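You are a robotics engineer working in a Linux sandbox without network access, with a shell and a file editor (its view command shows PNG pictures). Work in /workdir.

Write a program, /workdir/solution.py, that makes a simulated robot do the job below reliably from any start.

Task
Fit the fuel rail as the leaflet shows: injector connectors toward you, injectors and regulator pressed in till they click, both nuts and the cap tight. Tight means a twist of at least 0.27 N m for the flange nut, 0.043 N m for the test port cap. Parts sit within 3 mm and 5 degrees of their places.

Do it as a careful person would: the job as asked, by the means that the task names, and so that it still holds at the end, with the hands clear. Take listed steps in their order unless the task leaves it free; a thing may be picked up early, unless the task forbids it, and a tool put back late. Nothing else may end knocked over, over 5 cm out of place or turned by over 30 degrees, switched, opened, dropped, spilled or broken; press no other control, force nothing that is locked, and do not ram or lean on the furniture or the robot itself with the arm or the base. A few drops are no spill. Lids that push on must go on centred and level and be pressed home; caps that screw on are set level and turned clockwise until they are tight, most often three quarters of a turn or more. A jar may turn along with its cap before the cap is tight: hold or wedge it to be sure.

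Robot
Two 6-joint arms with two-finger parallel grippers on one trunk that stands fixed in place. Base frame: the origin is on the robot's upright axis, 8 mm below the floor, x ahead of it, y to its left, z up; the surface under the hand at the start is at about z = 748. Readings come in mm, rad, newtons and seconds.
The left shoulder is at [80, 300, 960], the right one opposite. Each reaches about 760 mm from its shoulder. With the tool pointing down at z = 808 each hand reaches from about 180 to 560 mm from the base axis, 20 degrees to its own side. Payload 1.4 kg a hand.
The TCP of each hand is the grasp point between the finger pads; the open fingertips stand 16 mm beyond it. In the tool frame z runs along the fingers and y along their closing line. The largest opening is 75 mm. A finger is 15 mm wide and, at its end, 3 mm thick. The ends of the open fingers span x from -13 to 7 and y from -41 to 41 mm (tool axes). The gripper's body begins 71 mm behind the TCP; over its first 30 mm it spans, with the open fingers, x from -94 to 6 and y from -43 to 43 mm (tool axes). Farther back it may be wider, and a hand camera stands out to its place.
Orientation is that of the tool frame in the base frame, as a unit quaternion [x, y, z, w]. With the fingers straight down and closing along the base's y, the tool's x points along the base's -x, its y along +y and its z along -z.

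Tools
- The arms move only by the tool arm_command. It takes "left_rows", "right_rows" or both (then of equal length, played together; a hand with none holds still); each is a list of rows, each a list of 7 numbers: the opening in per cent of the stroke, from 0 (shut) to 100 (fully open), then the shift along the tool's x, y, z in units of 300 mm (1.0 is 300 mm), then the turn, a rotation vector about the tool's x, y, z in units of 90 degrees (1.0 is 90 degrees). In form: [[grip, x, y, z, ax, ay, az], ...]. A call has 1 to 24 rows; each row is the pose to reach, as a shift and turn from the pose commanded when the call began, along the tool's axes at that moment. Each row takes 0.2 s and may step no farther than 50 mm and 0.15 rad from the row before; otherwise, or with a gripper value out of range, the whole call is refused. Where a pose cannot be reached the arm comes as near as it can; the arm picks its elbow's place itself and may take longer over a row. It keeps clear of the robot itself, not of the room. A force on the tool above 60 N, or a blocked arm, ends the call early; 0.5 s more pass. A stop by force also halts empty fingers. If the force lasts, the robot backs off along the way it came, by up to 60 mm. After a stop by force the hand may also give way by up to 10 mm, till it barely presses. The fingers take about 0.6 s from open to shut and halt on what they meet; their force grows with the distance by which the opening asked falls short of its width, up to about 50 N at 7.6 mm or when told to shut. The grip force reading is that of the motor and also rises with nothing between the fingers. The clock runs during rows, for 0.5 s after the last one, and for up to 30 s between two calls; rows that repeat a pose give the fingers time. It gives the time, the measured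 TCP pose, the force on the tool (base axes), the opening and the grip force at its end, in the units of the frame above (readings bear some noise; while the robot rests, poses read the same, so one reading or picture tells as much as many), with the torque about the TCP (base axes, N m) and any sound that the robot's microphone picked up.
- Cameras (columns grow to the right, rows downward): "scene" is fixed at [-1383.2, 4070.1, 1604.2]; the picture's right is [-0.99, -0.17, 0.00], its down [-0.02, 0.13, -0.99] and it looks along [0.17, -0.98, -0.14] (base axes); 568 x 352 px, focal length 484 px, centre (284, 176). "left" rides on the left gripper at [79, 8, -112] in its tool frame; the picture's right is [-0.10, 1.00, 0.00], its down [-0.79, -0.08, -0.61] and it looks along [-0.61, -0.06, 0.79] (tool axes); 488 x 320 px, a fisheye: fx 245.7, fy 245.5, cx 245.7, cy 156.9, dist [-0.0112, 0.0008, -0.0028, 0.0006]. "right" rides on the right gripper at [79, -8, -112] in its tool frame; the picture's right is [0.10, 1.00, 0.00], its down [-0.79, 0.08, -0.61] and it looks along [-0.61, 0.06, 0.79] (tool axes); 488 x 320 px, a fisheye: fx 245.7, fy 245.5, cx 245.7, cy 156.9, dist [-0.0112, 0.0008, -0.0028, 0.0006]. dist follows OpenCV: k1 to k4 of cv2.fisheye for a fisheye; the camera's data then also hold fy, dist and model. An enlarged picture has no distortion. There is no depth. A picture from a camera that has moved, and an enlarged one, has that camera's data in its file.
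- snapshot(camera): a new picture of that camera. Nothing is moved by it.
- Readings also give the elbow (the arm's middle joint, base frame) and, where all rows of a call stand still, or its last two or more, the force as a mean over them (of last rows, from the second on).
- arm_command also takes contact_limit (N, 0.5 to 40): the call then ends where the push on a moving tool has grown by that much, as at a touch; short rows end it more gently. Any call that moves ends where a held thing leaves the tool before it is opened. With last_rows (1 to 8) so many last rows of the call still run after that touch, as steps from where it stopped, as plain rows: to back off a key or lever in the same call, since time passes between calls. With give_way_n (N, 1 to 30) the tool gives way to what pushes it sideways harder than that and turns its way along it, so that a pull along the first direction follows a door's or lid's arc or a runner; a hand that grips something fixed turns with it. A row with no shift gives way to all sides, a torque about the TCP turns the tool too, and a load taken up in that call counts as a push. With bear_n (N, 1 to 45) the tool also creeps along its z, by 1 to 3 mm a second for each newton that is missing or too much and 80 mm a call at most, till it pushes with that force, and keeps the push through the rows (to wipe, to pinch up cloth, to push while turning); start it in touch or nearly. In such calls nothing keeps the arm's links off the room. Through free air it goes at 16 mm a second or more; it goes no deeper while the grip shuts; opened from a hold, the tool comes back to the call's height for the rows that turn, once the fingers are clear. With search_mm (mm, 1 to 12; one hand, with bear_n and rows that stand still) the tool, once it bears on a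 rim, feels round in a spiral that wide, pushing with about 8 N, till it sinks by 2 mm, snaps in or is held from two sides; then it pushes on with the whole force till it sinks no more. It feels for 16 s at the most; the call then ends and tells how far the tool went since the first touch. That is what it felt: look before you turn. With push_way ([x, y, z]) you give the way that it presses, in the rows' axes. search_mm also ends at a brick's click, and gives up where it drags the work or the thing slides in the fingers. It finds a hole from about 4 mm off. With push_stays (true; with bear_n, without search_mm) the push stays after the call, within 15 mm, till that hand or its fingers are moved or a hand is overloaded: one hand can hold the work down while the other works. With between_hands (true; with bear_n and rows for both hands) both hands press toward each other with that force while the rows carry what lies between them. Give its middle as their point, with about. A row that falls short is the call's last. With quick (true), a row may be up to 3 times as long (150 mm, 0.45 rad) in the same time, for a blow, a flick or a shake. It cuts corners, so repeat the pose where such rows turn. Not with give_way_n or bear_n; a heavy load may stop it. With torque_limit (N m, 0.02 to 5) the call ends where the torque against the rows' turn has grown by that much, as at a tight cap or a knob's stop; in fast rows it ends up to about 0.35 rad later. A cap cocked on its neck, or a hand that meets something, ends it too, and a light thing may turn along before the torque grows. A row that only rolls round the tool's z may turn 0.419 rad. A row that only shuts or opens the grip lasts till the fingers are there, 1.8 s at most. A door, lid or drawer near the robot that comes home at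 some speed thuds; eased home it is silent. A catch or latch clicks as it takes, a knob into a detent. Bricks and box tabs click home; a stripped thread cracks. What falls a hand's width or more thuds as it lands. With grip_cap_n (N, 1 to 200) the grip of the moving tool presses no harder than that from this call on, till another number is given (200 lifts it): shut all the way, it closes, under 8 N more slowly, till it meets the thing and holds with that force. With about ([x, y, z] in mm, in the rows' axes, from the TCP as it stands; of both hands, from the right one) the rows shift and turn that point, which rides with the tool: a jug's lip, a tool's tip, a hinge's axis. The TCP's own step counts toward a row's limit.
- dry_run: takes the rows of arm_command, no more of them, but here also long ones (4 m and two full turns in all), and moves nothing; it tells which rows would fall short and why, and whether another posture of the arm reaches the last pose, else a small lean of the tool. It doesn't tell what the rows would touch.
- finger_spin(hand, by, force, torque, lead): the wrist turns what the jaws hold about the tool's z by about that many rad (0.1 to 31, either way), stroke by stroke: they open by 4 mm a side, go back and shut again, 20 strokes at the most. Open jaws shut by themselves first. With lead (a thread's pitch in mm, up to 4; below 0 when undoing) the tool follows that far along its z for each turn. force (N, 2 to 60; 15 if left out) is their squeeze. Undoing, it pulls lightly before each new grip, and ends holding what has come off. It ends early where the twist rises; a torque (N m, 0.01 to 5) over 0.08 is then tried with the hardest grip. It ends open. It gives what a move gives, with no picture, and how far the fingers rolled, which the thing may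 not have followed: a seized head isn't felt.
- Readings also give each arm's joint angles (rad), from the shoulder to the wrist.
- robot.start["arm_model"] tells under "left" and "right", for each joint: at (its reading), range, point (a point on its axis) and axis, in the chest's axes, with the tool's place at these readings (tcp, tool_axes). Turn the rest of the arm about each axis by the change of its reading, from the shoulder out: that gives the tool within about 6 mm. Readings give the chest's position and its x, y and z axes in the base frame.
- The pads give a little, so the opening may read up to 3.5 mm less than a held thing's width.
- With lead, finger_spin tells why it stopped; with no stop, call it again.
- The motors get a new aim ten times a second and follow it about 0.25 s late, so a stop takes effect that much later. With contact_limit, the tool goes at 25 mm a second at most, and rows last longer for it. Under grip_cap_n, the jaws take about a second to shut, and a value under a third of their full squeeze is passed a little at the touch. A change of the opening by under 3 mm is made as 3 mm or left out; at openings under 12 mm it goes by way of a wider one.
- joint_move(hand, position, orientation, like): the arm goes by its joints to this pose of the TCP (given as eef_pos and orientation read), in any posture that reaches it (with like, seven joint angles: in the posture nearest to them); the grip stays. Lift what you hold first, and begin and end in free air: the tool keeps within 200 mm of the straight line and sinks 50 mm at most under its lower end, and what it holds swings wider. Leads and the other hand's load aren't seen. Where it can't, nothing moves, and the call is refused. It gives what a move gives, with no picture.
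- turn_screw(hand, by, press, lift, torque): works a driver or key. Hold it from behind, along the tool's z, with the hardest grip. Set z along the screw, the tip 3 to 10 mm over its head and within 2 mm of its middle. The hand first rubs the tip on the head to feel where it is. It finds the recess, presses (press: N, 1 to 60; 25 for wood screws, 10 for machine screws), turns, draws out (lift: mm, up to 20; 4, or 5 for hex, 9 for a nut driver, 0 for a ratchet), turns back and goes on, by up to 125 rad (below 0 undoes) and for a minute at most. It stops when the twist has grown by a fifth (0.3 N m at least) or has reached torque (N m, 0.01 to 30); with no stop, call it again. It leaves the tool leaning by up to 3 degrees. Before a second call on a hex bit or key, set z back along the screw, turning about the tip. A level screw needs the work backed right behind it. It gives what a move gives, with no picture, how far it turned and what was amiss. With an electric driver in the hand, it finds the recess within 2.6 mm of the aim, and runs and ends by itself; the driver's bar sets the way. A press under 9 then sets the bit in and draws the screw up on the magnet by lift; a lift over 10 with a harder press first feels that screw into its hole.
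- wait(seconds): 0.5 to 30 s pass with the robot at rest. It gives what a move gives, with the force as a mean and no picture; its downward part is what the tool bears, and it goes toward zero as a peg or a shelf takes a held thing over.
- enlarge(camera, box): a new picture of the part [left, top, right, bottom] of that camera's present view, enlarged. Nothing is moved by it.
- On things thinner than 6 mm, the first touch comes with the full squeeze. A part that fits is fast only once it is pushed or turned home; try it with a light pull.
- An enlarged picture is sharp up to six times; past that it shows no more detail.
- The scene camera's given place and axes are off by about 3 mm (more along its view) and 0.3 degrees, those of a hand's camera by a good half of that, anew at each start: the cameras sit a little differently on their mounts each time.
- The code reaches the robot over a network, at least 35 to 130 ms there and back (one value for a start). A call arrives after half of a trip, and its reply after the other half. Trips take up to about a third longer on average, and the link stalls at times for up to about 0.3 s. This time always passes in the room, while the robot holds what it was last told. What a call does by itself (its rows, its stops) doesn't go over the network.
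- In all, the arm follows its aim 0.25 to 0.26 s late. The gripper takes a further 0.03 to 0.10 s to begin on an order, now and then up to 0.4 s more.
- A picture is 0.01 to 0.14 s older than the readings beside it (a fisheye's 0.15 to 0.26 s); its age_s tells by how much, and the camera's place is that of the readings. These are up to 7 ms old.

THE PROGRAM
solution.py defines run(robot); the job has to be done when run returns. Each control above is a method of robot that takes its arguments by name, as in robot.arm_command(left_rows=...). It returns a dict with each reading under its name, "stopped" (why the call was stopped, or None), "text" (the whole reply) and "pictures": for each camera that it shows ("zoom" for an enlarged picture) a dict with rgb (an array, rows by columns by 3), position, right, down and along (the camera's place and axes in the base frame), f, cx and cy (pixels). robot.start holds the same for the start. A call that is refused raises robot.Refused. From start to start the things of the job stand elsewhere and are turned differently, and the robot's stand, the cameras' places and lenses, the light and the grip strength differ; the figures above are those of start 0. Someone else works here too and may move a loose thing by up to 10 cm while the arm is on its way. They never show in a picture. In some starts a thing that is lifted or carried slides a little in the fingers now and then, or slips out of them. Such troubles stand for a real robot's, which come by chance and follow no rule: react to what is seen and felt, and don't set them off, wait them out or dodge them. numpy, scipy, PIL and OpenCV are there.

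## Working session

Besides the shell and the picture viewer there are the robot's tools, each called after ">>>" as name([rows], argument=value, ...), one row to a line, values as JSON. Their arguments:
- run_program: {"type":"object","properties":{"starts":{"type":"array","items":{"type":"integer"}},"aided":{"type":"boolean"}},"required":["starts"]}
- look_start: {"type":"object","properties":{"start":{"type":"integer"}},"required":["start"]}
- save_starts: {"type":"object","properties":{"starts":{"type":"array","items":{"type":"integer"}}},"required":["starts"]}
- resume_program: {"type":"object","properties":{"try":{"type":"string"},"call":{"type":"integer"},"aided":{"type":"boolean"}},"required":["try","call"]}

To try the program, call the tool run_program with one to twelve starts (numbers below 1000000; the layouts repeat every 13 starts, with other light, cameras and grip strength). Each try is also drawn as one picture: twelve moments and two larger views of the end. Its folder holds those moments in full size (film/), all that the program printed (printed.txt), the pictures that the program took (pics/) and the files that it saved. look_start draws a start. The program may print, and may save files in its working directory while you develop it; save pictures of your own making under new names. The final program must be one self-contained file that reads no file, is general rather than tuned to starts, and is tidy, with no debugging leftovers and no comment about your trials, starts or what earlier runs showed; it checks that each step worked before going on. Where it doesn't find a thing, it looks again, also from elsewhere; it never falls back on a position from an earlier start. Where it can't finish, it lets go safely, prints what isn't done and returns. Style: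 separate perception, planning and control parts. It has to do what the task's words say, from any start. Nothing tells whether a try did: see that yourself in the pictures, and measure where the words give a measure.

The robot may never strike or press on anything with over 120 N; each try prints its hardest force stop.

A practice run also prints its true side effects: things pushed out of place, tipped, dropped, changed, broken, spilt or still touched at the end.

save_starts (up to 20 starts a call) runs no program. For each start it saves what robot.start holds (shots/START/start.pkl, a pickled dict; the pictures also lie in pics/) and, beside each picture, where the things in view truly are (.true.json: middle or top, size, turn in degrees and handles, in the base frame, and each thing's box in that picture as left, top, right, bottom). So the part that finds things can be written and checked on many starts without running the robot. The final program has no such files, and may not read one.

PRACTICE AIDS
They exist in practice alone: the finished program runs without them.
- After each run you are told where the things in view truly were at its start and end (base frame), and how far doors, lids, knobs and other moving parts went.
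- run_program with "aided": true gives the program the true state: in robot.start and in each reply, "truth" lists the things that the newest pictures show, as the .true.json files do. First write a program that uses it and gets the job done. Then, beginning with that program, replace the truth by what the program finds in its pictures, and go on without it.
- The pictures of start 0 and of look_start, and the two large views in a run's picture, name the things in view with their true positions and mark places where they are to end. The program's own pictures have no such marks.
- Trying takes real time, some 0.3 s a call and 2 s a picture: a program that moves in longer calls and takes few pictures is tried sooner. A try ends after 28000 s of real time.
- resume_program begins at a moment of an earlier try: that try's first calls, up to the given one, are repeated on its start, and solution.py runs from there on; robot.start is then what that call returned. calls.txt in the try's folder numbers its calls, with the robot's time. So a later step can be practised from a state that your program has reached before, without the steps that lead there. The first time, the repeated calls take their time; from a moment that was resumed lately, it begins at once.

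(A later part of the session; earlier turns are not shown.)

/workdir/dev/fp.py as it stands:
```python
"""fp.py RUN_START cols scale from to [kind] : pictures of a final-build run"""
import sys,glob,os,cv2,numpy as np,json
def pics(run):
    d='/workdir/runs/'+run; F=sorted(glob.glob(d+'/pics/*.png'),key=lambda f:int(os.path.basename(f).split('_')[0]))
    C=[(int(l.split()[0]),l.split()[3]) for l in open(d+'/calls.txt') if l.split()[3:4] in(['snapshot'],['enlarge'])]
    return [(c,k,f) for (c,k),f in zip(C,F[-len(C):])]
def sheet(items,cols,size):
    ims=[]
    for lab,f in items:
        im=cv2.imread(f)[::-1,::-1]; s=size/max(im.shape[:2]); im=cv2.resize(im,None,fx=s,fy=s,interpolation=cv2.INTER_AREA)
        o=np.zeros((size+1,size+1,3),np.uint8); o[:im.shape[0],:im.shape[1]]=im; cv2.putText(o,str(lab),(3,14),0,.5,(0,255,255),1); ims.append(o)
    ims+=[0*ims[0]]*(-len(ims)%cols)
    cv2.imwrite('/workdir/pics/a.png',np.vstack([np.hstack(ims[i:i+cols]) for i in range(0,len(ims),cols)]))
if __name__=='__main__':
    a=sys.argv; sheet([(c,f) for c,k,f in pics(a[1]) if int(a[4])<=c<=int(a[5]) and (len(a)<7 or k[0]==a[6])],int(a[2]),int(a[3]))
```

```bash
cd /workdir && for s in 152 153 154 155; do echo == $s; ls runs/070_start$s; ls runs/070_start$s/film; cat runs/070_start$s/printed.txt; tail -2 runs/070_start$s/calls.txt; done; cat src/j_survey.py
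```

```text
== 152
calls.txt
film
film.png
pics
printed.txt
solution.py
00_0s.png
01_67s.png
02_134s.png
03_220s.png
04_392s.png
05_605s.png
06_983s.png
07_1210s.png
08_1507s.png
09_1861s.png
10_2295s.png
11_2735s.png
The fuel rail is fitted.
1183 2730.4 s arm_command
1184 2735.0 s arm_command
== 153
calls.txt
film
film.png
pics
printed.txt
solution.py
00_0s.png
01_64s.png
02_126s.png
03_213s.png
04_361s.png
05_555s.png
06_902s.png
07_1120s.png
08_1381s.png
09_1698s.png
10_2090s.png
11_2477s.png
The fuel rail is fitted.
1124 2471.2 s enlarge
1125 2477.0 s arm_command
== 154
calls.txt
film
film.png
pics
printed.txt
solution.py
00_0s.png
01_61s.png
02_135s.png
03_237s.png
04_378s.png
05_592s.png
06_905s.png
07_1118s.png
08_1385s.png
09_1702s.png
10_2209s.png
11_2648s.png
The fuel rail is fitted.
1179 2642.6 s enlarge
1180 2648.4 s arm_command
== 155
calls.txt
film
film.png
pics
printed.txt
solution.py
00_0s.png
01_62s.png
02_158s.png
03_268s.png
04_443s.png
05_860s.png
06_1058s.png
07_1453s.png
08_1794s.png
09_2207s.png
10_3017s.png
11_3235s.png
Not fitted: 1 nut, 1 cap, 1 regulator
1301 3231.0 s arm_command
1302 3234.7 s arm_command
# =============================================================================
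# The job
# =============================================================================

LANDMARKS = np.array([(0, y, BOSS_TOP + 1) for y in BOSS_Y] + [(STUD_X, y, STUD_TOP + 1) for y in STUD_Y]
                     + [(x, y, 58.5) for x in (-32, 100) for y in (-170, 0, 170)]
                     + [(-64, y, 7) for y in (-200, 0, 200)])
STOCK = {'seal block': 1, 'parts block': 1, 'stand': 1, 'leaflet': 1, 'rail': 1, 'injector': 4, 'regulator': 1}


class Station:
    """The two arms and what they know of the table: moves them about and makes them look."""

    def __init__(self, robot):
        self.arms = {side: Arm(robot, side) for side in ('left', 'right')}
        self.world = World()
        self.calibration = Calibration({side: arm.model for side, arm in self.arms.items()})
        self.album = []

    @staticmethod
    def parking(arm):
        return np.array([0.45 * arm.kinematics.sign, 0.0, 0.0, 1.35, 0, 0])

    def other(self, arm):
        return next(other for other in self.arms.values() if other is not arm)

    def holder(self):
        return next((arm for arm in self.arms.values() if arm.load), None)

    def is_parked(self, arm):
        return travel_length(arm.q, self.parking(arm)) < 20

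    def bystanders(self, arm, idle_gone=False):
        """All but the arm's own load; also the other arm, unless that is parked or, being idle, will be."""
        other = self.other(arm)
        things = self.world.without(*(each.load.part for each in (arm, other) if each.load))
        if other.load or not (idle_gone or self.is_parked(other)):
            things += [other.hand, arm_as_thing(other.model, other.q, BODY_BALLS, 25)]
        return things + ([other.held] if other.load else [])

    def router(self, arm, opening=FULL_OPENING, idle_gone=False):
        balls = hand_balls(opening)
        if arm.load:
            balls = np.vstack([hand_balls(arm.width), arm.load.part.at(arm.load.frame).balls()])
        return Router(self.world, arm.model, self.bystanders(arm, idle_gone), balls)

    def move(self, arm, q, opening=FULL_OPENING):
        route = self.router(arm, arm.asked).route(arm.intended, q, self.router(arm, opening))
        if route is None:
            note('noway', router=self.router(arm, arm.asked), start=arm.intended, goal=q, arriving=self.router(arm, opening))  #dev
            raise Setback(f'the {arm.side} arm finds no way')
        arm.travel(route, None if arm.load else opening)
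        arm.model.local = ORIGIN

    def park(self, arm):
        if not self.is_parked(arm):
            self.move(arm, self.parking(arm))

    def go(self, arm, q, opening=FULL_OPENING):
        """Takes an arm through free air, and an empty hand to the opening; an idle arm first makes way."""
        if not self.other(arm).load:
            self.park(self.other(arm))
        self.move(arm, q, opening)

    def gauge_camera(self, arm):
        views = []
        for opening in (14, 40, FULL_OPENING):
            arm.grip(opening)
            tips = carry(arm.tool, [(x, y * (opening / 2 + 14), z) for x, z in ((6, -35), (-25, 0), (6, 16))
                                    for y in (-1, 1)])
            views.append((arm.look(tips), arm.width))
        match = fit_mount(arm.model, arm.q, views)
        note('mount', views=views, match=match, mount=arm.model.mount, side=arm.side, q=arm.q)  #dev
        return match

    def sight_manifold(self, arm):
        """Takes and returns a wide picture; if the manifold is in it, that goes into the arms' calibration."""
        pictures, known = [arm.look()], self.calibration.count(arm.side)
        self.album.append((arm, arm.q, pictures[0]))
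        if known:
            marks = self.world.manifold.point(LANDMARKS)
            if np.mean(pictures[0].sees(marks) & (length(marks - pictures[0].eye) < 600)) < 0.3:
                return pictures[0]
            pictures.append(arm.look(marks, 15))
        self.calibration.sight(arm.side, arm.q, pictures)
        found = self.calibration.count(arm.side) > known  #dev
        self.world.manifold = self.calibration.manifold
        dbg('sight', arm.side, found, arm.model.errors[:6] / DEG, arm.model.errors[6:12])  #dev
        note('sight', side=arm.side, q=arm.q, pictures=pictures, found=found, sighting=self.calibration.sightings[-1:])  #dev
        return pictures[0]

    def calibrate(self, arm):
        sign = arm.kinematics.sign
        for q in ([-0.6, 0.35, -0.37, 1.4, 0, -0.3], [-0.8, 0.45, -0.5, 1.4, 0, -0.35], [-0.3, 0.25, -0.2, 1.35, 0, -0.2]):
            arm.travel([np.array(q) * [sign, 1, 1, 1, sign, sign]])
            if self.gauge_camera(arm):
                self.sight_manifold(arm)
            if self.calibration.count(arm.side):
                break
        else:
            raise Setback('the manifold is not to be seen')
        self.world.things = [make('unknown', self.world.manifold.frame, 1.0)]
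        cameras = [arm.model.camera(arm.q)]
        for _ in range(12):
            if self.calibration.count(arm.side) >= 8:
                break
            q, _ = plan_view(self.router(arm), arm.q, self.world.manifold.point(LANDMARKS), (270, 340, 420), cameras)
            self.go(arm, q)
            cameras.append(arm.model.camera(arm.q))
            self.sight_manifold(arm)
        self.park(arm)

    def pictures(self):
        for arm, q, picture in self.album:
            picture.repose(arm.model.camera(q))
        return [picture for _, _, picture in self.album]

    def view(self, points, distances, earlier=(), steepness=0.0, arms=None):
        """Takes the best placed arm to where its camera sees the points, and returns that arm."""
        options = []
        for arm in arms or self.arms.values():
            router = self.router(arm, idle_gone=True)
            if found := plan_view(router, arm.intended, points, distances, earlier, steepness, bool(arm.load)):
                options.append((found[1] - 0.4 * self.is_parked(arm), arm, found[0]))
        if not options:
            raise Setback('there is no view of that place')
        _, arm, q = max(options, key=lambda option: option[0])
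        self.go(arm, q)
        return arm

    def table_points(self, step, centre=ORIGIN, radius=np.inf):
        """A grid on what the arms can reach of the table."""
        points = level_grid((215, -700), (820, 700), step, self.world.table)
        reach = np.min([length(points - arm.kinematics.base) for arm in self.arms.values()], axis=0)
        near = (reach < 800) & (length((points - centre)[:, :2]) < radius)
        return self.world.ground(points[near & (self.world.manifold.local(points)[:, 0] < 240)])

    def cover(self, points, pictures, times, look=Arm.look):
        """Adds pictures until each point shows in so many of them, as far as that can be done."""
        things = self.world.solids()
        points = points[np.all([thing.distance(points) > 6 for thing in things], axis=0)]

        def shown(picture):
            return picture.sees(points, things) & (length(points - picture.eye) < 470)

        counts = sum(map(shown, pictures), np.zeros(len(points), int))
        while (counts < times).any():
            left = points[counts < times]
            seed = left[np.argmax((length(left[:, None] - left) < 130).sum(axis=1))]
            patch = (length(points - seed) < 130) & (counts < times)
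            earlier = [picture.camera for picture in pictures if picture.sees(seed[None], things)[0]]
            try:
                arm = self.view(points[patch][::patch.sum() // 20 + 1], (260, 330, 400), earlier, 0.5)
                pictures.append(look(arm))
                gained = shown(pictures[-1])
            except Setback:
                gained = np.zeros(len(points), bool)
            dbg('patch', seed, patch.sum(), len(left), gained[patch].sum())  #dev
            counts += gained + times * patch * (gained[patch].sum() < max(4, 0.2 * patch.sum()))

    def inspect(self, kind, spot):
        """Looks closely from several sides; the part of that kind at the spot, or None."""
        world, pictures, merit = self.world, [], 0.0
        size, least = SHAPES[kind].size.max() * world.scale, 0.73 if kind in SMALL else 0.46
        points = spot + ring_points(0.15 * size, (0, 0.1 * size), 6)
        while len(pictures) < 2 or 0.3 < merit < max(0.62, least + 0.05) and len(pictures) < 4:
            try:
                arm = self.view(points, (220, 280, 340), [picture.camera for picture in pictures], 1.2)
            except Setback:
                break
            pictures.append(arm.look(points, 0.55 * size + 8))
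            fit, merit = pose_part(kind, spot, pictures, world.scale, world.solids())
            shown = np.mean([picture.sees(fit.thing.balls()[:, :3], world.solids()) for picture in pictures])
            merit *= min(1, shown / 0.3) * world.has_space_for(world.rested(fit.thing))
            dbg('inspect', kind, spot, arm.side, 'merit %.2f match %.2f shown %.2f' % (merit, fit.match, shown), fit.count)  #dev
            note('inspect', kind=kind, spot=spot, pictures=pictures, thing=fit.thing, merit=merit, others=world.solids())  #dev
            spot = fit.thing.middle if merit > 0.6 else spot
        return world.rested(fit.thing) if merit > least else None

    def spots(self, kind, pictures, centre, radius):
        """Where a part of that kind may be, the likeliest first."""
        world = self.world
        if kind == 'injector':
            spots = green_spots(pictures, world.table, world.solids(), 4)
            return spots[length((spots - centre)[:, :2]) < radius]
        colour, size = BLOBS[kind][0], np.array(BLOBS[kind][1:]) * world.scale
        places = self.table_points(size[0] / 4.5, centre, radius) + size[1] * Z
        guesses = []
        for spot in round_spots(pictures, places, size[0], colour, world.solids(), 9):
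            views = best_views(pictures, spot[None], world.solids(), 4)
            guesses += [pose_round(kind, spot, views, world.scale, world.solids())] if views else []
        order = np.argsort([0.02 * rank - merit for rank, (_, merit) in enumerate(guesses)])
        return [guesses[index][0].thing.middle for index in order[:3]]

    def hunt(self, kind, pictures, tried, centre=ORIGIN, radius=np.inf):
        """One more part of that kind that shows in the pictures, or None."""
        for spot in self.spots(kind, pictures, centre, radius):
            if all(length(spot - other) > 15 for other in tried):
                tried.append(spot)
                if thing := self.inspect(kind, spot):
                    return thing
        return None

    def seek(self, kind, near=None):
        """Looks for a lost part round about a place, then all over the table; None if it isn't found."""
        world, pictures, tried = self.world, [], []
        areas = [(near, 50, 2), (near, 140, 2), (near, 140, 4), (ORIGIN, np.inf, 2), (ORIGIN, np.inf, 4)]
        for centre, radius, times in areas[3 * (near is None):]:
            self.cover(self.table_points(25, centre, radius) + 16 * Z, pictures, times)
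            if kind == 'rail':
                fit, merit = pose_rail(pictures, world.table, world.scale, world.solids())
                dbg('rail %.2f' % merit)  #dev
                part = merit > (0.58 if radius < 100 else 0.52) and world.rested(fit.thing)
            else:
                part = pictures and self.hunt(kind, pictures, tried, centre, radius)
            if part:
                return part
        return None

    def survey(self):
        """Finds all that is on the table, with more pictures for as long as something is missing."""
        self.cover(self.table_points(25) + 16 * Z, self.pictures(), 1, self.sight_manifold)
        world, pictures = self.world, self.pictures()
        for times in (0, 2, 3, 5):
            self.cover(self.table_points(25) + 16 * Z, pictures, times)
            for kind in ('seal block', 'parts block', 'rail', 'stand', 'leaflet'):
                if not world.of_kind(kind):
                    others = [world.manifold] + world.of_kind('seal block', 'parts block')
                    thing = find_standing(kind, pictures, world.manifold, others)
                    world.things += [thing, *load_of(thing)] if thing else []
            if world.of_kind('stand') and world.of_kind('leaflet'):
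                world.of_kind('unknown')[0].frame = world.manifold.frame @ pose((150, 0, -90))
            tried = []
            while len(world.of_kind('injector')) < 4 and (thing := self.hunt('injector', pictures, tried)):
                world.things.append(thing)
            for block in world.of_kind('parts block'):
                upright = make('regulator', pose(block.point(REGULATOR_HOLE - SPIGOT * Z)), world.scale)
                views = best_views(pictures, upright.middle[None], world.solids(), 5)
                if not world.of_kind('regulator') and views and settle([upright], views, world.solids())[1] > 0.4:
                    world.things += filter(None, [self.inspect('regulator', upright.middle)])
            if not world.of_kind('regulator'):
                world.things += filter(None, [self.hunt('regulator', pictures, [])])
            missing = [kind for kind, count in STOCK.items() if len(world.of_kind(kind)) < count]
            dbg('missing', missing, len(pictures))  #dev
            if not missing:
                break
        self.album = []
        world.things = world.solids()[1:]
        world.stake_out()
```

```bash
cd /workdir && for s in 152 153 154; do echo == $s; grep -n "finger_spin" runs/070_start$s/calls.txt | tr '\n' ';'; echo; done; python3 dev/fp.py 070_start152 6 250 1000 1184 e
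```

```text
== 152

== 153

== 154
```

View /workdir/pics/a.png

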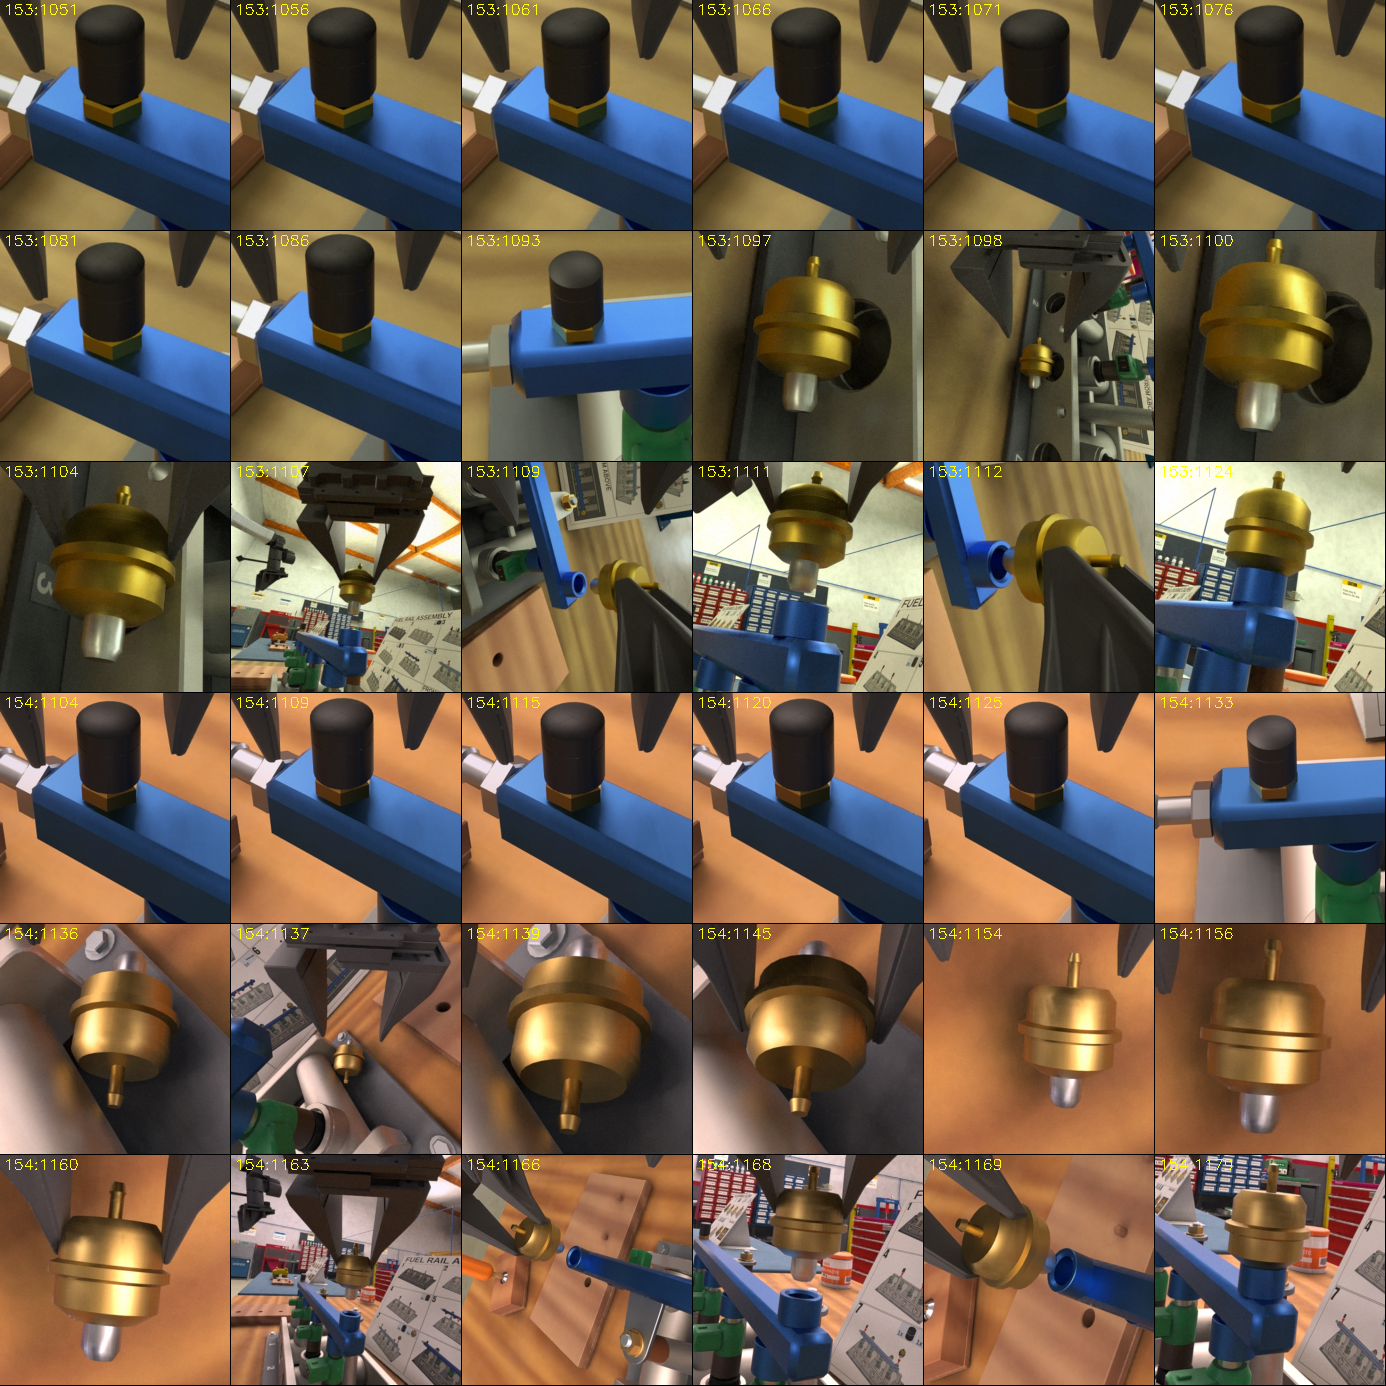

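```bash
cd /workdir && python3 - <<'E'
import sys; sys.path.insert(0,'dev')
from fp import *
items=[]
for r in ('070_start153','070_start154'):
    P=[(c,f) for c,k,f in pics(r) if k[0]=='e']
    items+=[(r[-3:]+':%d'%c,f) for c,f in P[-18:]]
sheet(items,6,230)
E
```

```text
(no output)
```

View /workdir/pics/a.png

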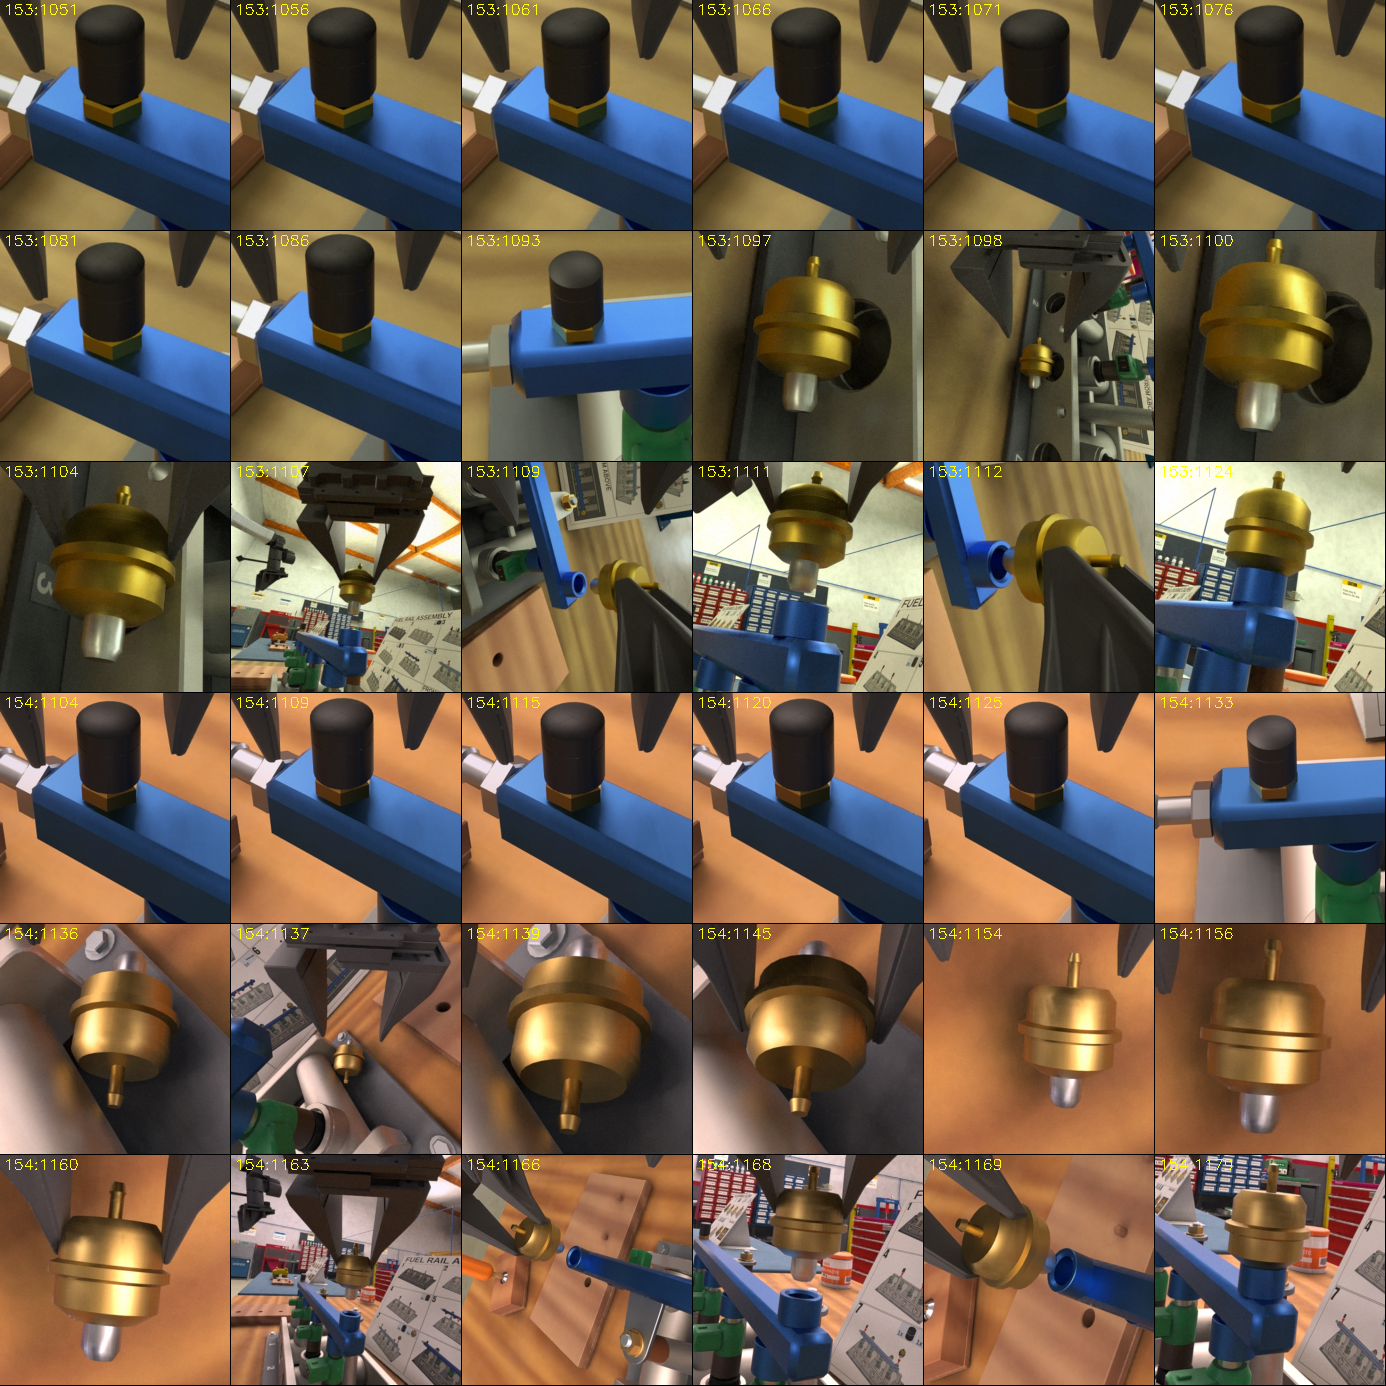

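```bash
cd /workdir && cat src/f_search.py
```

```text
TABLE_LOW, TABLE_HIGH = np.array([180.0, -790.0]), np.array([940.0, 790.0])


class PlanView:
    """The pictures' edges as seen from straight above, sharp for what lies at one height."""

    STEP, PADDED = 2.0, (900, 500)

    def __init__(self, pictures, z):
        self.places = level_grid(TABLE_LOW, TABLE_HIGH, self.STEP, z)
        self.size = tuple(((TABLE_HIGH - TABLE_LOW) // self.STEP + 1).astype(int)[::-1])
        total, weights = np.zeros(self.size + (4,), np.float32), np.zeros(self.size, np.float32)
        for picture in pictures:
            pixels, sight = picture.project(self.places), picture.eye - self.places
            weight = picture.shows(pixels) * np.clip(sight[:, 2] * 300 ** 2 / length(sight) ** 3, 0, 1) ** 2
            weight = cv2.erode(weight.reshape(self.size).astype(np.float32), np.ones((3, 3)))
            image = picture.sample(picture.smooth(0.7), pixels).reshape(self.size + (3,))
            total += edge_directions(image) * weight[..., None]
            weights += weight
        self.field = spread_edges(total / (weights[..., None] + 0.02), 1.5)
        self.spectrum = fft.rfft2(self.field, self.PADDED, axes=(0, 1))

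    def matches(self, thing, height, yaws, allowed, count):
        """The thing at the places and yaws at which its level edges of that height match best."""
        edges = thing.shape.edges
        edges = edges[(np.abs(edges[:, 2] - height) < 1) & (np.abs(edges[:, 5]) < 0.01) & (edges[:, 8] == 0)]
        best, best_yaw = np.zeros(len(self.places)), np.zeros(len(self.places))
        for yaw in yaws:
            points, run = (part @ rot(2, yaw).T for part in (edges[:, :3] * thing.scale, edges[:, 3:6]))
            template = np.zeros(self.PADDED + (4,), np.float32)
            column, row = np.rint(-points[:, :2] / self.STEP).astype(int).T
            np.add.at(template, (row, column), edge_pattern(run) / len(edges))
            scores = fft.irfft2(np.einsum('ijk,ijk->ij', self.spectrum, fft.rfft2(template, axes=(0, 1))))
            scores = scores[:self.size[0], :self.size[1]].ravel()
            best_yaw[scores > best] = yaw
            best = np.maximum(best, scores)
        rows = np.argsort(-best)[:40000]
        rows = rows[allowed(self.places[rows])]
        return [thing.at(pose(self.places[i] - height * thing.scale * Z, rot(2, best_yaw[i])))
                for i in rows[summits(self.places[rows], best[rows], 12, count)]]


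def in_the_way(thing, eye, target, radius=60.0):
    """Whether the thing comes near enough to the line of sight to hide something at the target."""
    return thing.distance(np.linspace(eye, target, 12), 2 * radius).min() < radius


def best_views(pictures, points, others, count):
    """The pictures that show most of the points, from near and from above."""
    merits = []
    for picture in pictures:
        sight = picture.eye - points.mean(axis=0)
        merits.append(picture.sees(points, others, 3).mean() * (0.3 + unit(sight)[2]) / length(sight))
    return [pictures[i] for i in np.argsort(merits)[::-1][:count] if merits[i] > 0]


def upright_doubt(shift, yaw_deg):
    """Covariance of the pose of a thing that stands on a known surface."""
    return spread((shift, shift, 0.7), (0.2, 0.2, yaw_deg))


def load_of(block):
    """The small parts at their spots on a block."""
    spots = {'seal block': [('seal', spot) for spot in SEAL_SPOTS],
             'parts block': [('spacer', spot) for spot in SPACER_SPOTS] + [('nut', spot) for spot in NUT_SPOTS]
             + [('cap', CAP_SPOT)], 'stand': [('driver', (STAND_TOP - DRIVER_DEPTH) * Z)]}.get(block.kind, [])
    return [make(kind, pose(block.point(spot), axes_of(block.frame)), block.scale) for kind, spot in spots]


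def find_standing(kind, pictures, manifold, others):
    """Searches the table for one of the big things; None if it isn't seen."""
    height, colour, rise, least = {
        'seal block': (SEAL_BLOCK_TOP, None, 0, 0.45), 'parts block': (PARTS_BLOCK_TOP, None, 0, 0.45),
        'rail': (BAR_TOP, 'blue', -6, 0.4), 'stand': (STAND_TOP, 'orange', 75, 0.25), 'leaflet': (0, None, 0, 0.3)}[kind]
    leaflet = kind == 'leaflet'

    def allowed(places):
        local = manifold.local(places)
        behind = (local[:, 0] > PLATE[1][0] + 30) & (np.abs(local[:, 1]) < 350)
        free = np.all([thing.distance(places) > 5 for thing in others], axis=0)
        if colour:
            tint = tint_share(pictures, places + rise * manifold.scale * Z, others, colour)
            free &= tint >= 0.4 * tint.max()
        return free & (behind | (not leaflet))

    plan = PlanView(pictures, manifold.place[2] + height * manifold.scale)
    starts = plan.matches(make(kind, np.eye(4), 0.93 if leaflet else manifold.scale), height,
                          (np.arange(-45, 46, 2) if leaflet else np.arange(0, 360, 3)) * DEG, allowed, 5)
    if leaflet:
        starts = [make(kind, start.frame, scale) for start in starts for scale in (0.88, 0.93, 0.98)]
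    else:
        starts += [start.at(start.frame @ pose(axes=rot(2, np.pi))) for start in starts]
    found = []
    for start in starts:
        views = best_views(pictures, start.point(start.shape.edges[::40, :3]), others, 6)
        if views:
            fit = fit_edges(start, views, upright_doubt(10, 3), others, blurs=(3, 2, 1, 0.8))
            parts = [fit_edges(part, views, upright_doubt(2, 20), blurs=(1.5, 0.8)).match for part in load_of(fit.thing)]
            found.append((min(1, fit.count / 200) * np.mean([fit.match] * (len(parts) + 1) + parts), fit.thing))
    dbg(kind, np.array([f[0] for f in found]))  #dev
    score, thing = max(found, key=lambda pair: pair[0], default=(0, None))
    return thing if score > least else None


def seen_share(pictures, places, others, evidence):
    """The mean of evidence(picture, pixels, distances) over the pictures that show each place."""
    total, count = np.zeros(len(places)), np.zeros(len(places))
    for picture in pictures:
        distances = length(places - picture.eye)
        rows = np.flatnonzero(picture.shows(picture.project(places)) & (distances < 600))
        rows = rows[picture.sees(places[rows], others, hand=False)]
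        weight = np.minimum(330 / distances[rows], 1) ** 2
        total[rows] += weight * evidence(picture, picture.project(places[rows]), distances[rows])
        count[rows] += weight
    return total / (count + 0.7)


def tint_share(pictures, places, others, colour):
    return seen_share(pictures, places, others, lambda picture, pixels, _: picture.sample(
        cv2.GaussianBlur(picture.tint(colour), (0, 0), 3), pixels))


def places_seen_at(picture, pixels, levels, others):
    """The free places over the table, at these levels, that show at the pixels."""
    rays = picture.rays(pixels)
    rays = rays[rays[:, 2] < -0.2]
    places = np.vstack([picture.eye + rays * (z - picture.eye[2]) / rays[:, 2:] for z in levels])
    places = places[((places[:, :2] > TABLE_LOW) & (places[:, :2] < TABLE_HIGH)).all(axis=1)]
    return places[np.all([thing.distance(places) > 3 for thing in others], axis=0)]


def green_spots(pictures, table, others, count):
    """Places above the table that look green in all pictures, the clearest first."""
    places = np.zeros((0, 3))
    for picture in pictures:
        _, _, sizes, middles = cv2.connectedComponentsWithStats((picture.tint('green') > 0.5).astype(np.uint8))
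        pixels = middles[1:][sizes[1:, 4] > 5]
        places = np.vstack([places, places_seen_at(picture, pixels, table + np.arange(8, 130, 3), others)])
    scores = tint_share(pictures, places, others, 'green')
    dbg('green', scores[summits(places, scores, 30, count)])  #dev
    return places[summits(places, scores - 0.2, 30, count)]


def round_spots(pictures, places, radius, colour, others, count):
    """The places at which a ball of that colour shows best in all pictures."""
    angles = np.arange(16) * np.pi / 8
    ring = np.column_stack([np.cos(angles), np.sin(angles)])
    pattern = np.column_stack([np.cos(2 * angles), np.sin(2 * angles)]) / len(ring)

    def outline(picture, pixels, distances):
        rim = pixels[:, None] + (radius * picture.focal[0] / distances)[:, None, None] * ring
        tint = picture.sample(picture.tint(colour), (rim + pixels[:, None]) / 2).mean(axis=1)
        return tint * np.maximum(dot(picture.sample(picture.edge_field(1.5)[..., :2], rim), pattern), 0).sum(axis=1)

    places = places[np.all([thing.distance(places + 0.6 * radius * Z) > 0.7 * radius for thing in others], axis=0)]
    scores = seen_share(pictures, places, others, outline)
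    dbg('round', scores[summits(places, scores, 1.5 * radius, count)])  #dev
    return places[summits(places, scores, 1.5 * radius, count)]


def attitudes(tilts_deg, turns, rolls=1):
    """Rotations that tip a thing by the tilts toward evenly spaced sides, rolled about its own axis."""
    return np.array([rot(2, 2 * np.pi * turn / count) @ rot(1, tilt) @ rot(2, 2 * np.pi * roll / rolls)
                     for tilt in np.array(tilts_deg) * DEG for count in [max(1, round(turns * np.sin(tilt)))]
                     for turn in range(count) for roll in range(rolls)])


def likeness(fit, pictures, others):
    """The match of a fit's edges, lessened where the pictures lack the thing's colour."""
    if fit.thing.kind not in COLOURS:
        return fit.match
    colour, points = COLOURS[fit.thing.kind]
    points = fit.thing.point(points)
    tints = np.concatenate([picture.sample(picture.tint(colour), picture.project(points))[picture.sees(points, others)]
                            for picture in pictures])
    return fit.match * min(1, (tints.sum() + 1) / (0.7 * len(tints) + 1))


def settle(starts, pictures, others, merit=likeness):
    """The best of the edge fits from several starts, with its merit."""
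    per_mm = np.mean([picture.focal[0] / length(starts[0].place - picture.eye) for picture in pictures])
    others = [thing for thing in others if any(in_the_way(thing, picture.eye, starts[0].middle) for picture in pictures)]

    def ranked(things, blurs=(3, 2, 1.5, 1, 0.6, 0.4, 0.3)):
        fits = [fit_edges(thing, pictures, spread_at(spread(4, 12), thing.place - thing.middle), others,
                          np.maximum(per_mm * np.array(blurs), 0.8), slack=2.5) for thing in things]
        return sorted(((fit, merit(fit, pictures, others) * min(1, fit.count / 50)) for fit in fits), key=lambda pair: -pair[1])

    best = ranked([fit.thing for fit, _ in ranked(starts, (3, 2, 1.5))[:4]])[0][0].thing
    steps = np.random.default_rng(0).normal(size=(6, 6)) * [2, 2, 2, 0.15, 0.15, 0.15]
    return ranked([best] + [best.at(shifted(turned_about(best.frame, best.middle, rotation(step[3:])), step[:3]))
                            for step in steps])[0]


def green_pixels(picture, spot, others):
    """Some of the green pixels round a spot that belong to none of the others."""
    pixels = 4 * np.argwhere(picture.tint('green')[::4, ::4] > 0.7)[:, ::-1]
    pixels = pixels[length(np.cross(picture.rays(pixels), spot - picture.eye)) < 35]
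    for thing in others:
        if thing.kind == 'injector':
            pixels = pixels[length(np.cross(picture.rays(pixels), thing.point(INJECTOR_CORE[2]) - picture.eye)) > 22]
    return pixels[::len(pixels) // 40 + 1]


def pose_injector(spot, pictures, scale, others):
    """The injector whose green part is at the spot, from its colours and then its edges."""
    depths = [picture.depth(others) for picture in pictures]
    greens = [green_pixels(picture, spot, others) for picture in pictures]
    floor = others[0].place[2]

    def colours(frames):
        spine = placed(frames, INJECTOR_SPINE * scale)
        gaps = np.minimum(others[0].distance(spine.reshape(-1, 3), 5).reshape(len(frames), -1), spine[..., 2] - floor)
        total = np.minimum(gaps - 2, 0).sum(axis=-1) / 20
        for picture, green in zip(pictures, greens):
            pixels = picture.project(placed(frames, INJECTOR_CORE * scale))
            misses = length(pixels[:, None] - green[:, None]).min(axis=-1) * length(spot - picture.eye) / picture.focal[0]
            total -= np.clip((misses / scale - 12) / 5, 0, 1).sum(axis=-1) / (len(green) + 1) / len(pictures)
        for colour, points, weight in (('green', INJECTOR_GREEN, 0.6), ('red', INJECTOR_RED, 0.3),
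                                       ('dark', INJECTOR_DARK, 0.3)):
            points = placed(frames, points * scale)
            for picture, depth in zip(pictures, depths):
                pixels = picture.project(points)
                hidden = ~picture.inside(pixels) | (picture.sample(depth, pixels / 4) < length(points - picture.eye) - 2)
                hidden |= (colour != 'green') & (picture.sample(picture.tint('green'), pixels) > 0.5)
                tint = np.where(hidden, 0.4, picture.sample(picture.tint(colour), pixels))
                total += weight * tint.mean(axis=-1) / len(pictures)
        return total

    def unlike(frames, scores, apart, count):
        marks = (axes_of(frames) @ [[0, -0.7], [0, 0], [1, 0]]).reshape(-1, 6)
        return frames[summits(marks, scores + 9, apart, count)]

    middle = pose(-INJECTOR_GREEN.mean(axis=0) * scale)
    frames = pose(spot, attitudes(np.arange(0, 181, 15), 24, 12))
    frames = unlike(frames, colours(frames @ middle), 0.5, 70)
    random = np.random.default_rng(0)
    for size in (1.5, 1.2, 1, 0.8, 0.6, 0.4, 0.3):
        steps = random.normal(size=(40 * len(frames), 6)) * size * [2.5, 2.5, 2.5, 0.1, 0.1, 0.1]
        steps[:len(frames)] = 0
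        trials = nudged(np.tile(frames, (40, 1, 1)), steps)
        scores = colours(trials @ middle).reshape(40, -1)
        frames = trials.reshape(40, -1, 4, 4)[scores.argmax(axis=0), np.arange(len(frames))]
    starts = [make('injector', frame @ middle, scale) for frame in unlike(frames, scores.max(axis=0), 0.4, 12)]
    return settle(starts, pictures, others, lambda fit, *_: (2 * fit.match + colours(fit.thing.frame[None])[0]) / 3)


def pose_round(kind, spot, pictures, scale, others):
    """The turned part whose middle is near the spot, however it lies."""
    ticks = np.arange(-6, 7, 3.0)
    shifts = np.stack(np.meshgrid(ticks, ticks, ticks), axis=-1).reshape(-1, 3)
    tilts = {'regulator': (0, 55, 75, 90, 105, 125, 180), 'seal': (0, 22, 45, 68, 90), 'spacer': (0, 90)}
    starts = []
    for axes in attitudes(tilts.get(kind, (0, 90, 180)), 20):
        guess = make(kind, pose(spot, axes) @ pose(-SHAPES[kind].middle * scale), scale)
        scores = sweep(guess, pictures, guess.place + shifts, 2, tile=1e4, samples=40)
        starts.append((scores.max(), guess.at(shifted(guess.frame, shifts[scores.argmax()]))))
    starts.sort(key=lambda start: -start[0])
    return settle([start for _, start in starts[:6]], pictures, others)


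def blue_bars(pictures, span, levels, others, count):
    """The middles and directions of the bars of that length, within the levels, that look bluest in all pictures."""
    places = np.zeros((0, 3))
    for picture in pictures:
        pixels = np.argwhere(picture.tint('blue') > 0.7)[:, ::-1]
        places = np.vstack([places, places_seen_at(picture, pixels[::len(pixels) // 80 + 1], levels, others)])
    places = places[summits(places, tint_share(pictures, places, others, 'blue'), 20, 30)]
    starts, ends = (places[rows] for rows in np.nonzero(np.triu(length(places[:, None] - places) > 50)))
    if not len(starts):
        return []
    ways = unit(ends - starts)
    lines = starts[:, None] + span * np.linspace(-1, 1, 61)[:, None] * ways[:, None]
    blues = uniform_filter1d(tint_share(pictures, lines.reshape(-1, 3), others, 'blue').reshape(-1, 61), 31, mode='constant')
    middles = np.average(lines, axis=1, weights=np.repeat((blues >= 0.95 * blues.max(axis=1)[:, None])[..., None], 3, axis=2))
    return [(middles[row], ways[row]) for row in summits(middles, blues.max(axis=1), 25, count)]


def pose_rail(pictures, table, scale, others):
    """The best fit of the rail, however it lies on the table or on other things, with its merit."""
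    found, span = [(None, 0)], 2 * BAR_END * scale
    ticks = np.stack(np.meshgrid((-6, 0, 6), np.arange(-120, 121, 4), (-12, -6, 0, 6, 12)), axis=-1).reshape(-1, 3)
    for middle, way in (blue_bars(pictures, span, [table + 20 * scale], others, 1)
                        + blue_bars(pictures, span, table + np.arange(10, 190, 6), others, 2)):
        views = best_views(pictures, middle + np.outer(np.linspace(-span, span, 12) / 2, way), others, 4)
        level, starts = rot(2, heading(way) - np.pi / 2) @ rot(0, np.arcsin(way[2])), []
        if views and found[-1][1] < 0.64:
            for axes in [level @ rot(2, end) @ rot(1, roll * DEG) for end in (0, np.pi) for roll in range(0, 360, 30)]:
                guess = make('rail', pose(middle, axes) @ pose(-BAR_MIDDLE * scale * Z), scale)
                scores = sweep(guess, views, guess.place + ticks @ level.T, 2.5, tile=1e4, samples=160)
                starts.append((scores.max(), guess.at(shifted(guess.frame, level @ ticks[scores.argmax()]))))
            starts.sort(key=lambda start: -start[0])
            found.append(settle([start for _, start in starts[:10]], views, others))
    return max(found, key=lambda pair: pair[1])


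def pose_part(kind, spot, pictures, scale, others):
    """The best fit of a part of that kind at the spot, or else a clear one a little aside, with its merit."""
    if kind == 'injector':
        return pose_injector(spot, pictures, scale, others)
    found = pose_round(kind, spot, pictures, scale, others)
    if found[1] < 0.6:
        colour, radius, _ = BLOBS[kind]
        places = level_grid(spot[:2] - 32, spot[:2] + 32, 4, spot[2])
        for place in round_spots(pictures, places, radius * scale, colour, others, 1):
            if (aside := pose_round(kind, place, pictures, scale, others))[1] > 0.66:
                return aside
    return found


def measure(thing, pictures, focus, doubt, others, restarts=0, trust=0.1):
    """Fits a thing to close pictures, also from some restarts at random poses.

    doubt is the covariance of its pose at the point focus; trust is what the pictures count
    against it, given that the errors of neighbouring edges go together.
    """
    per_mm = np.mean([picture.focal[0] / length(focus - picture.eye) for picture in pictures])
    others = [other for other in others if any(in_the_way(other, picture.eye, focus, 110) for picture in pictures)]
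    span = 2.5 * np.sqrt(np.diag(doubt)[:3].max())
    doubt = spread_at(doubt, thing.place - focus)
    blurs = np.maximum(per_mm * np.array([2.0, 1.4, 1.0, 0.7, 0.45, 0.3, 0.2, 0.15]), 1)
    yaws = np.array((0, 20, -20) if thing.kind == 'nut' and doubt[5, 5] > (10 * DEG) ** 2 else (0,)) * DEG
    steps = np.random.default_rng(0).multivariate_normal(np.zeros(6), doubt, restarts // 2)
    starts = []
    for frame in [*(thing.frame @ pose(axes=rot(2, yaws))), *(nudged(thing.frame, step) for step in (*steps, *-steps))]:
        slid = [thing.at(frame)]
        for picture in (pictures[0], pictures[-1])[:len(pictures)]:
            slid += slide_onto_edges(slid[len(slid) > 1], picture, span, others, keep=1 if restarts else 3)
        starts += slid[-1:] if restarts else slid
    slack = [0.001 if length(picture.eye - pictures[0].eye) < 5 else 0.15 for picture in pictures]
    fits = [fit_edges(start, pictures, doubt * np.sqrt(trust), others, blurs[0 if restarts else 2:6], thing.frame, slack)
            for start in starts]
    fits = [fit_edges(fit.thing, pictures, doubt * trust, others, blurs[5:], thing.frame, slack) for fit in fits]
    strays = [difference(fit.thing.frame, thing.frame) for fit in fits]
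    merits = [fit.match * min(1, fit.count / 40) - 0.008 * stray @ np.linalg.solve(doubt, stray)
              for fit, stray in zip(fits, strays)]
    return fits[int(np.argmax(merits))]


def respun(fit, pictures, others):
    """The fit of an injector, turned about its axis if its connector clearly matches better so."""
    thing = fit.thing
    per_mm = np.mean([picture.focal[0] / length(thing.middle - picture.eye) for picture in pictures])
    others = [other for other in others if any(in_the_way(other, picture.eye, thing.middle) for picture in pictures)]
    doubt = spread_at(spread(0.3, (0.4, 0.4, 3), axes_of(thing.frame)), -40 * axis_of(thing.frame))
    blurs = np.maximum(per_mm * np.array([1.4, 1.0, 0.7, 0.45, 0.3, 0.2, 0.15]), 1)
    best, merit = fit, fit.match + 0.02
    for spin in sorted(range(-176, 180, 8), key=abs):
        if abs(spin) < 35 or 0.5 < best.match < 0.68:
            trial = fit_edges(thing.at(thing.frame @ pose(axes=rot(2, spin * DEG))), pictures, doubt, others, blurs, slack=0.15)
            worth = trial.match * min(1, trial.count / (0.92 * fit.count + 1)) - 0.0012 * min(abs(spin), 45)
            if worth > merit:
                best, merit = trial, worth
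    return best
```

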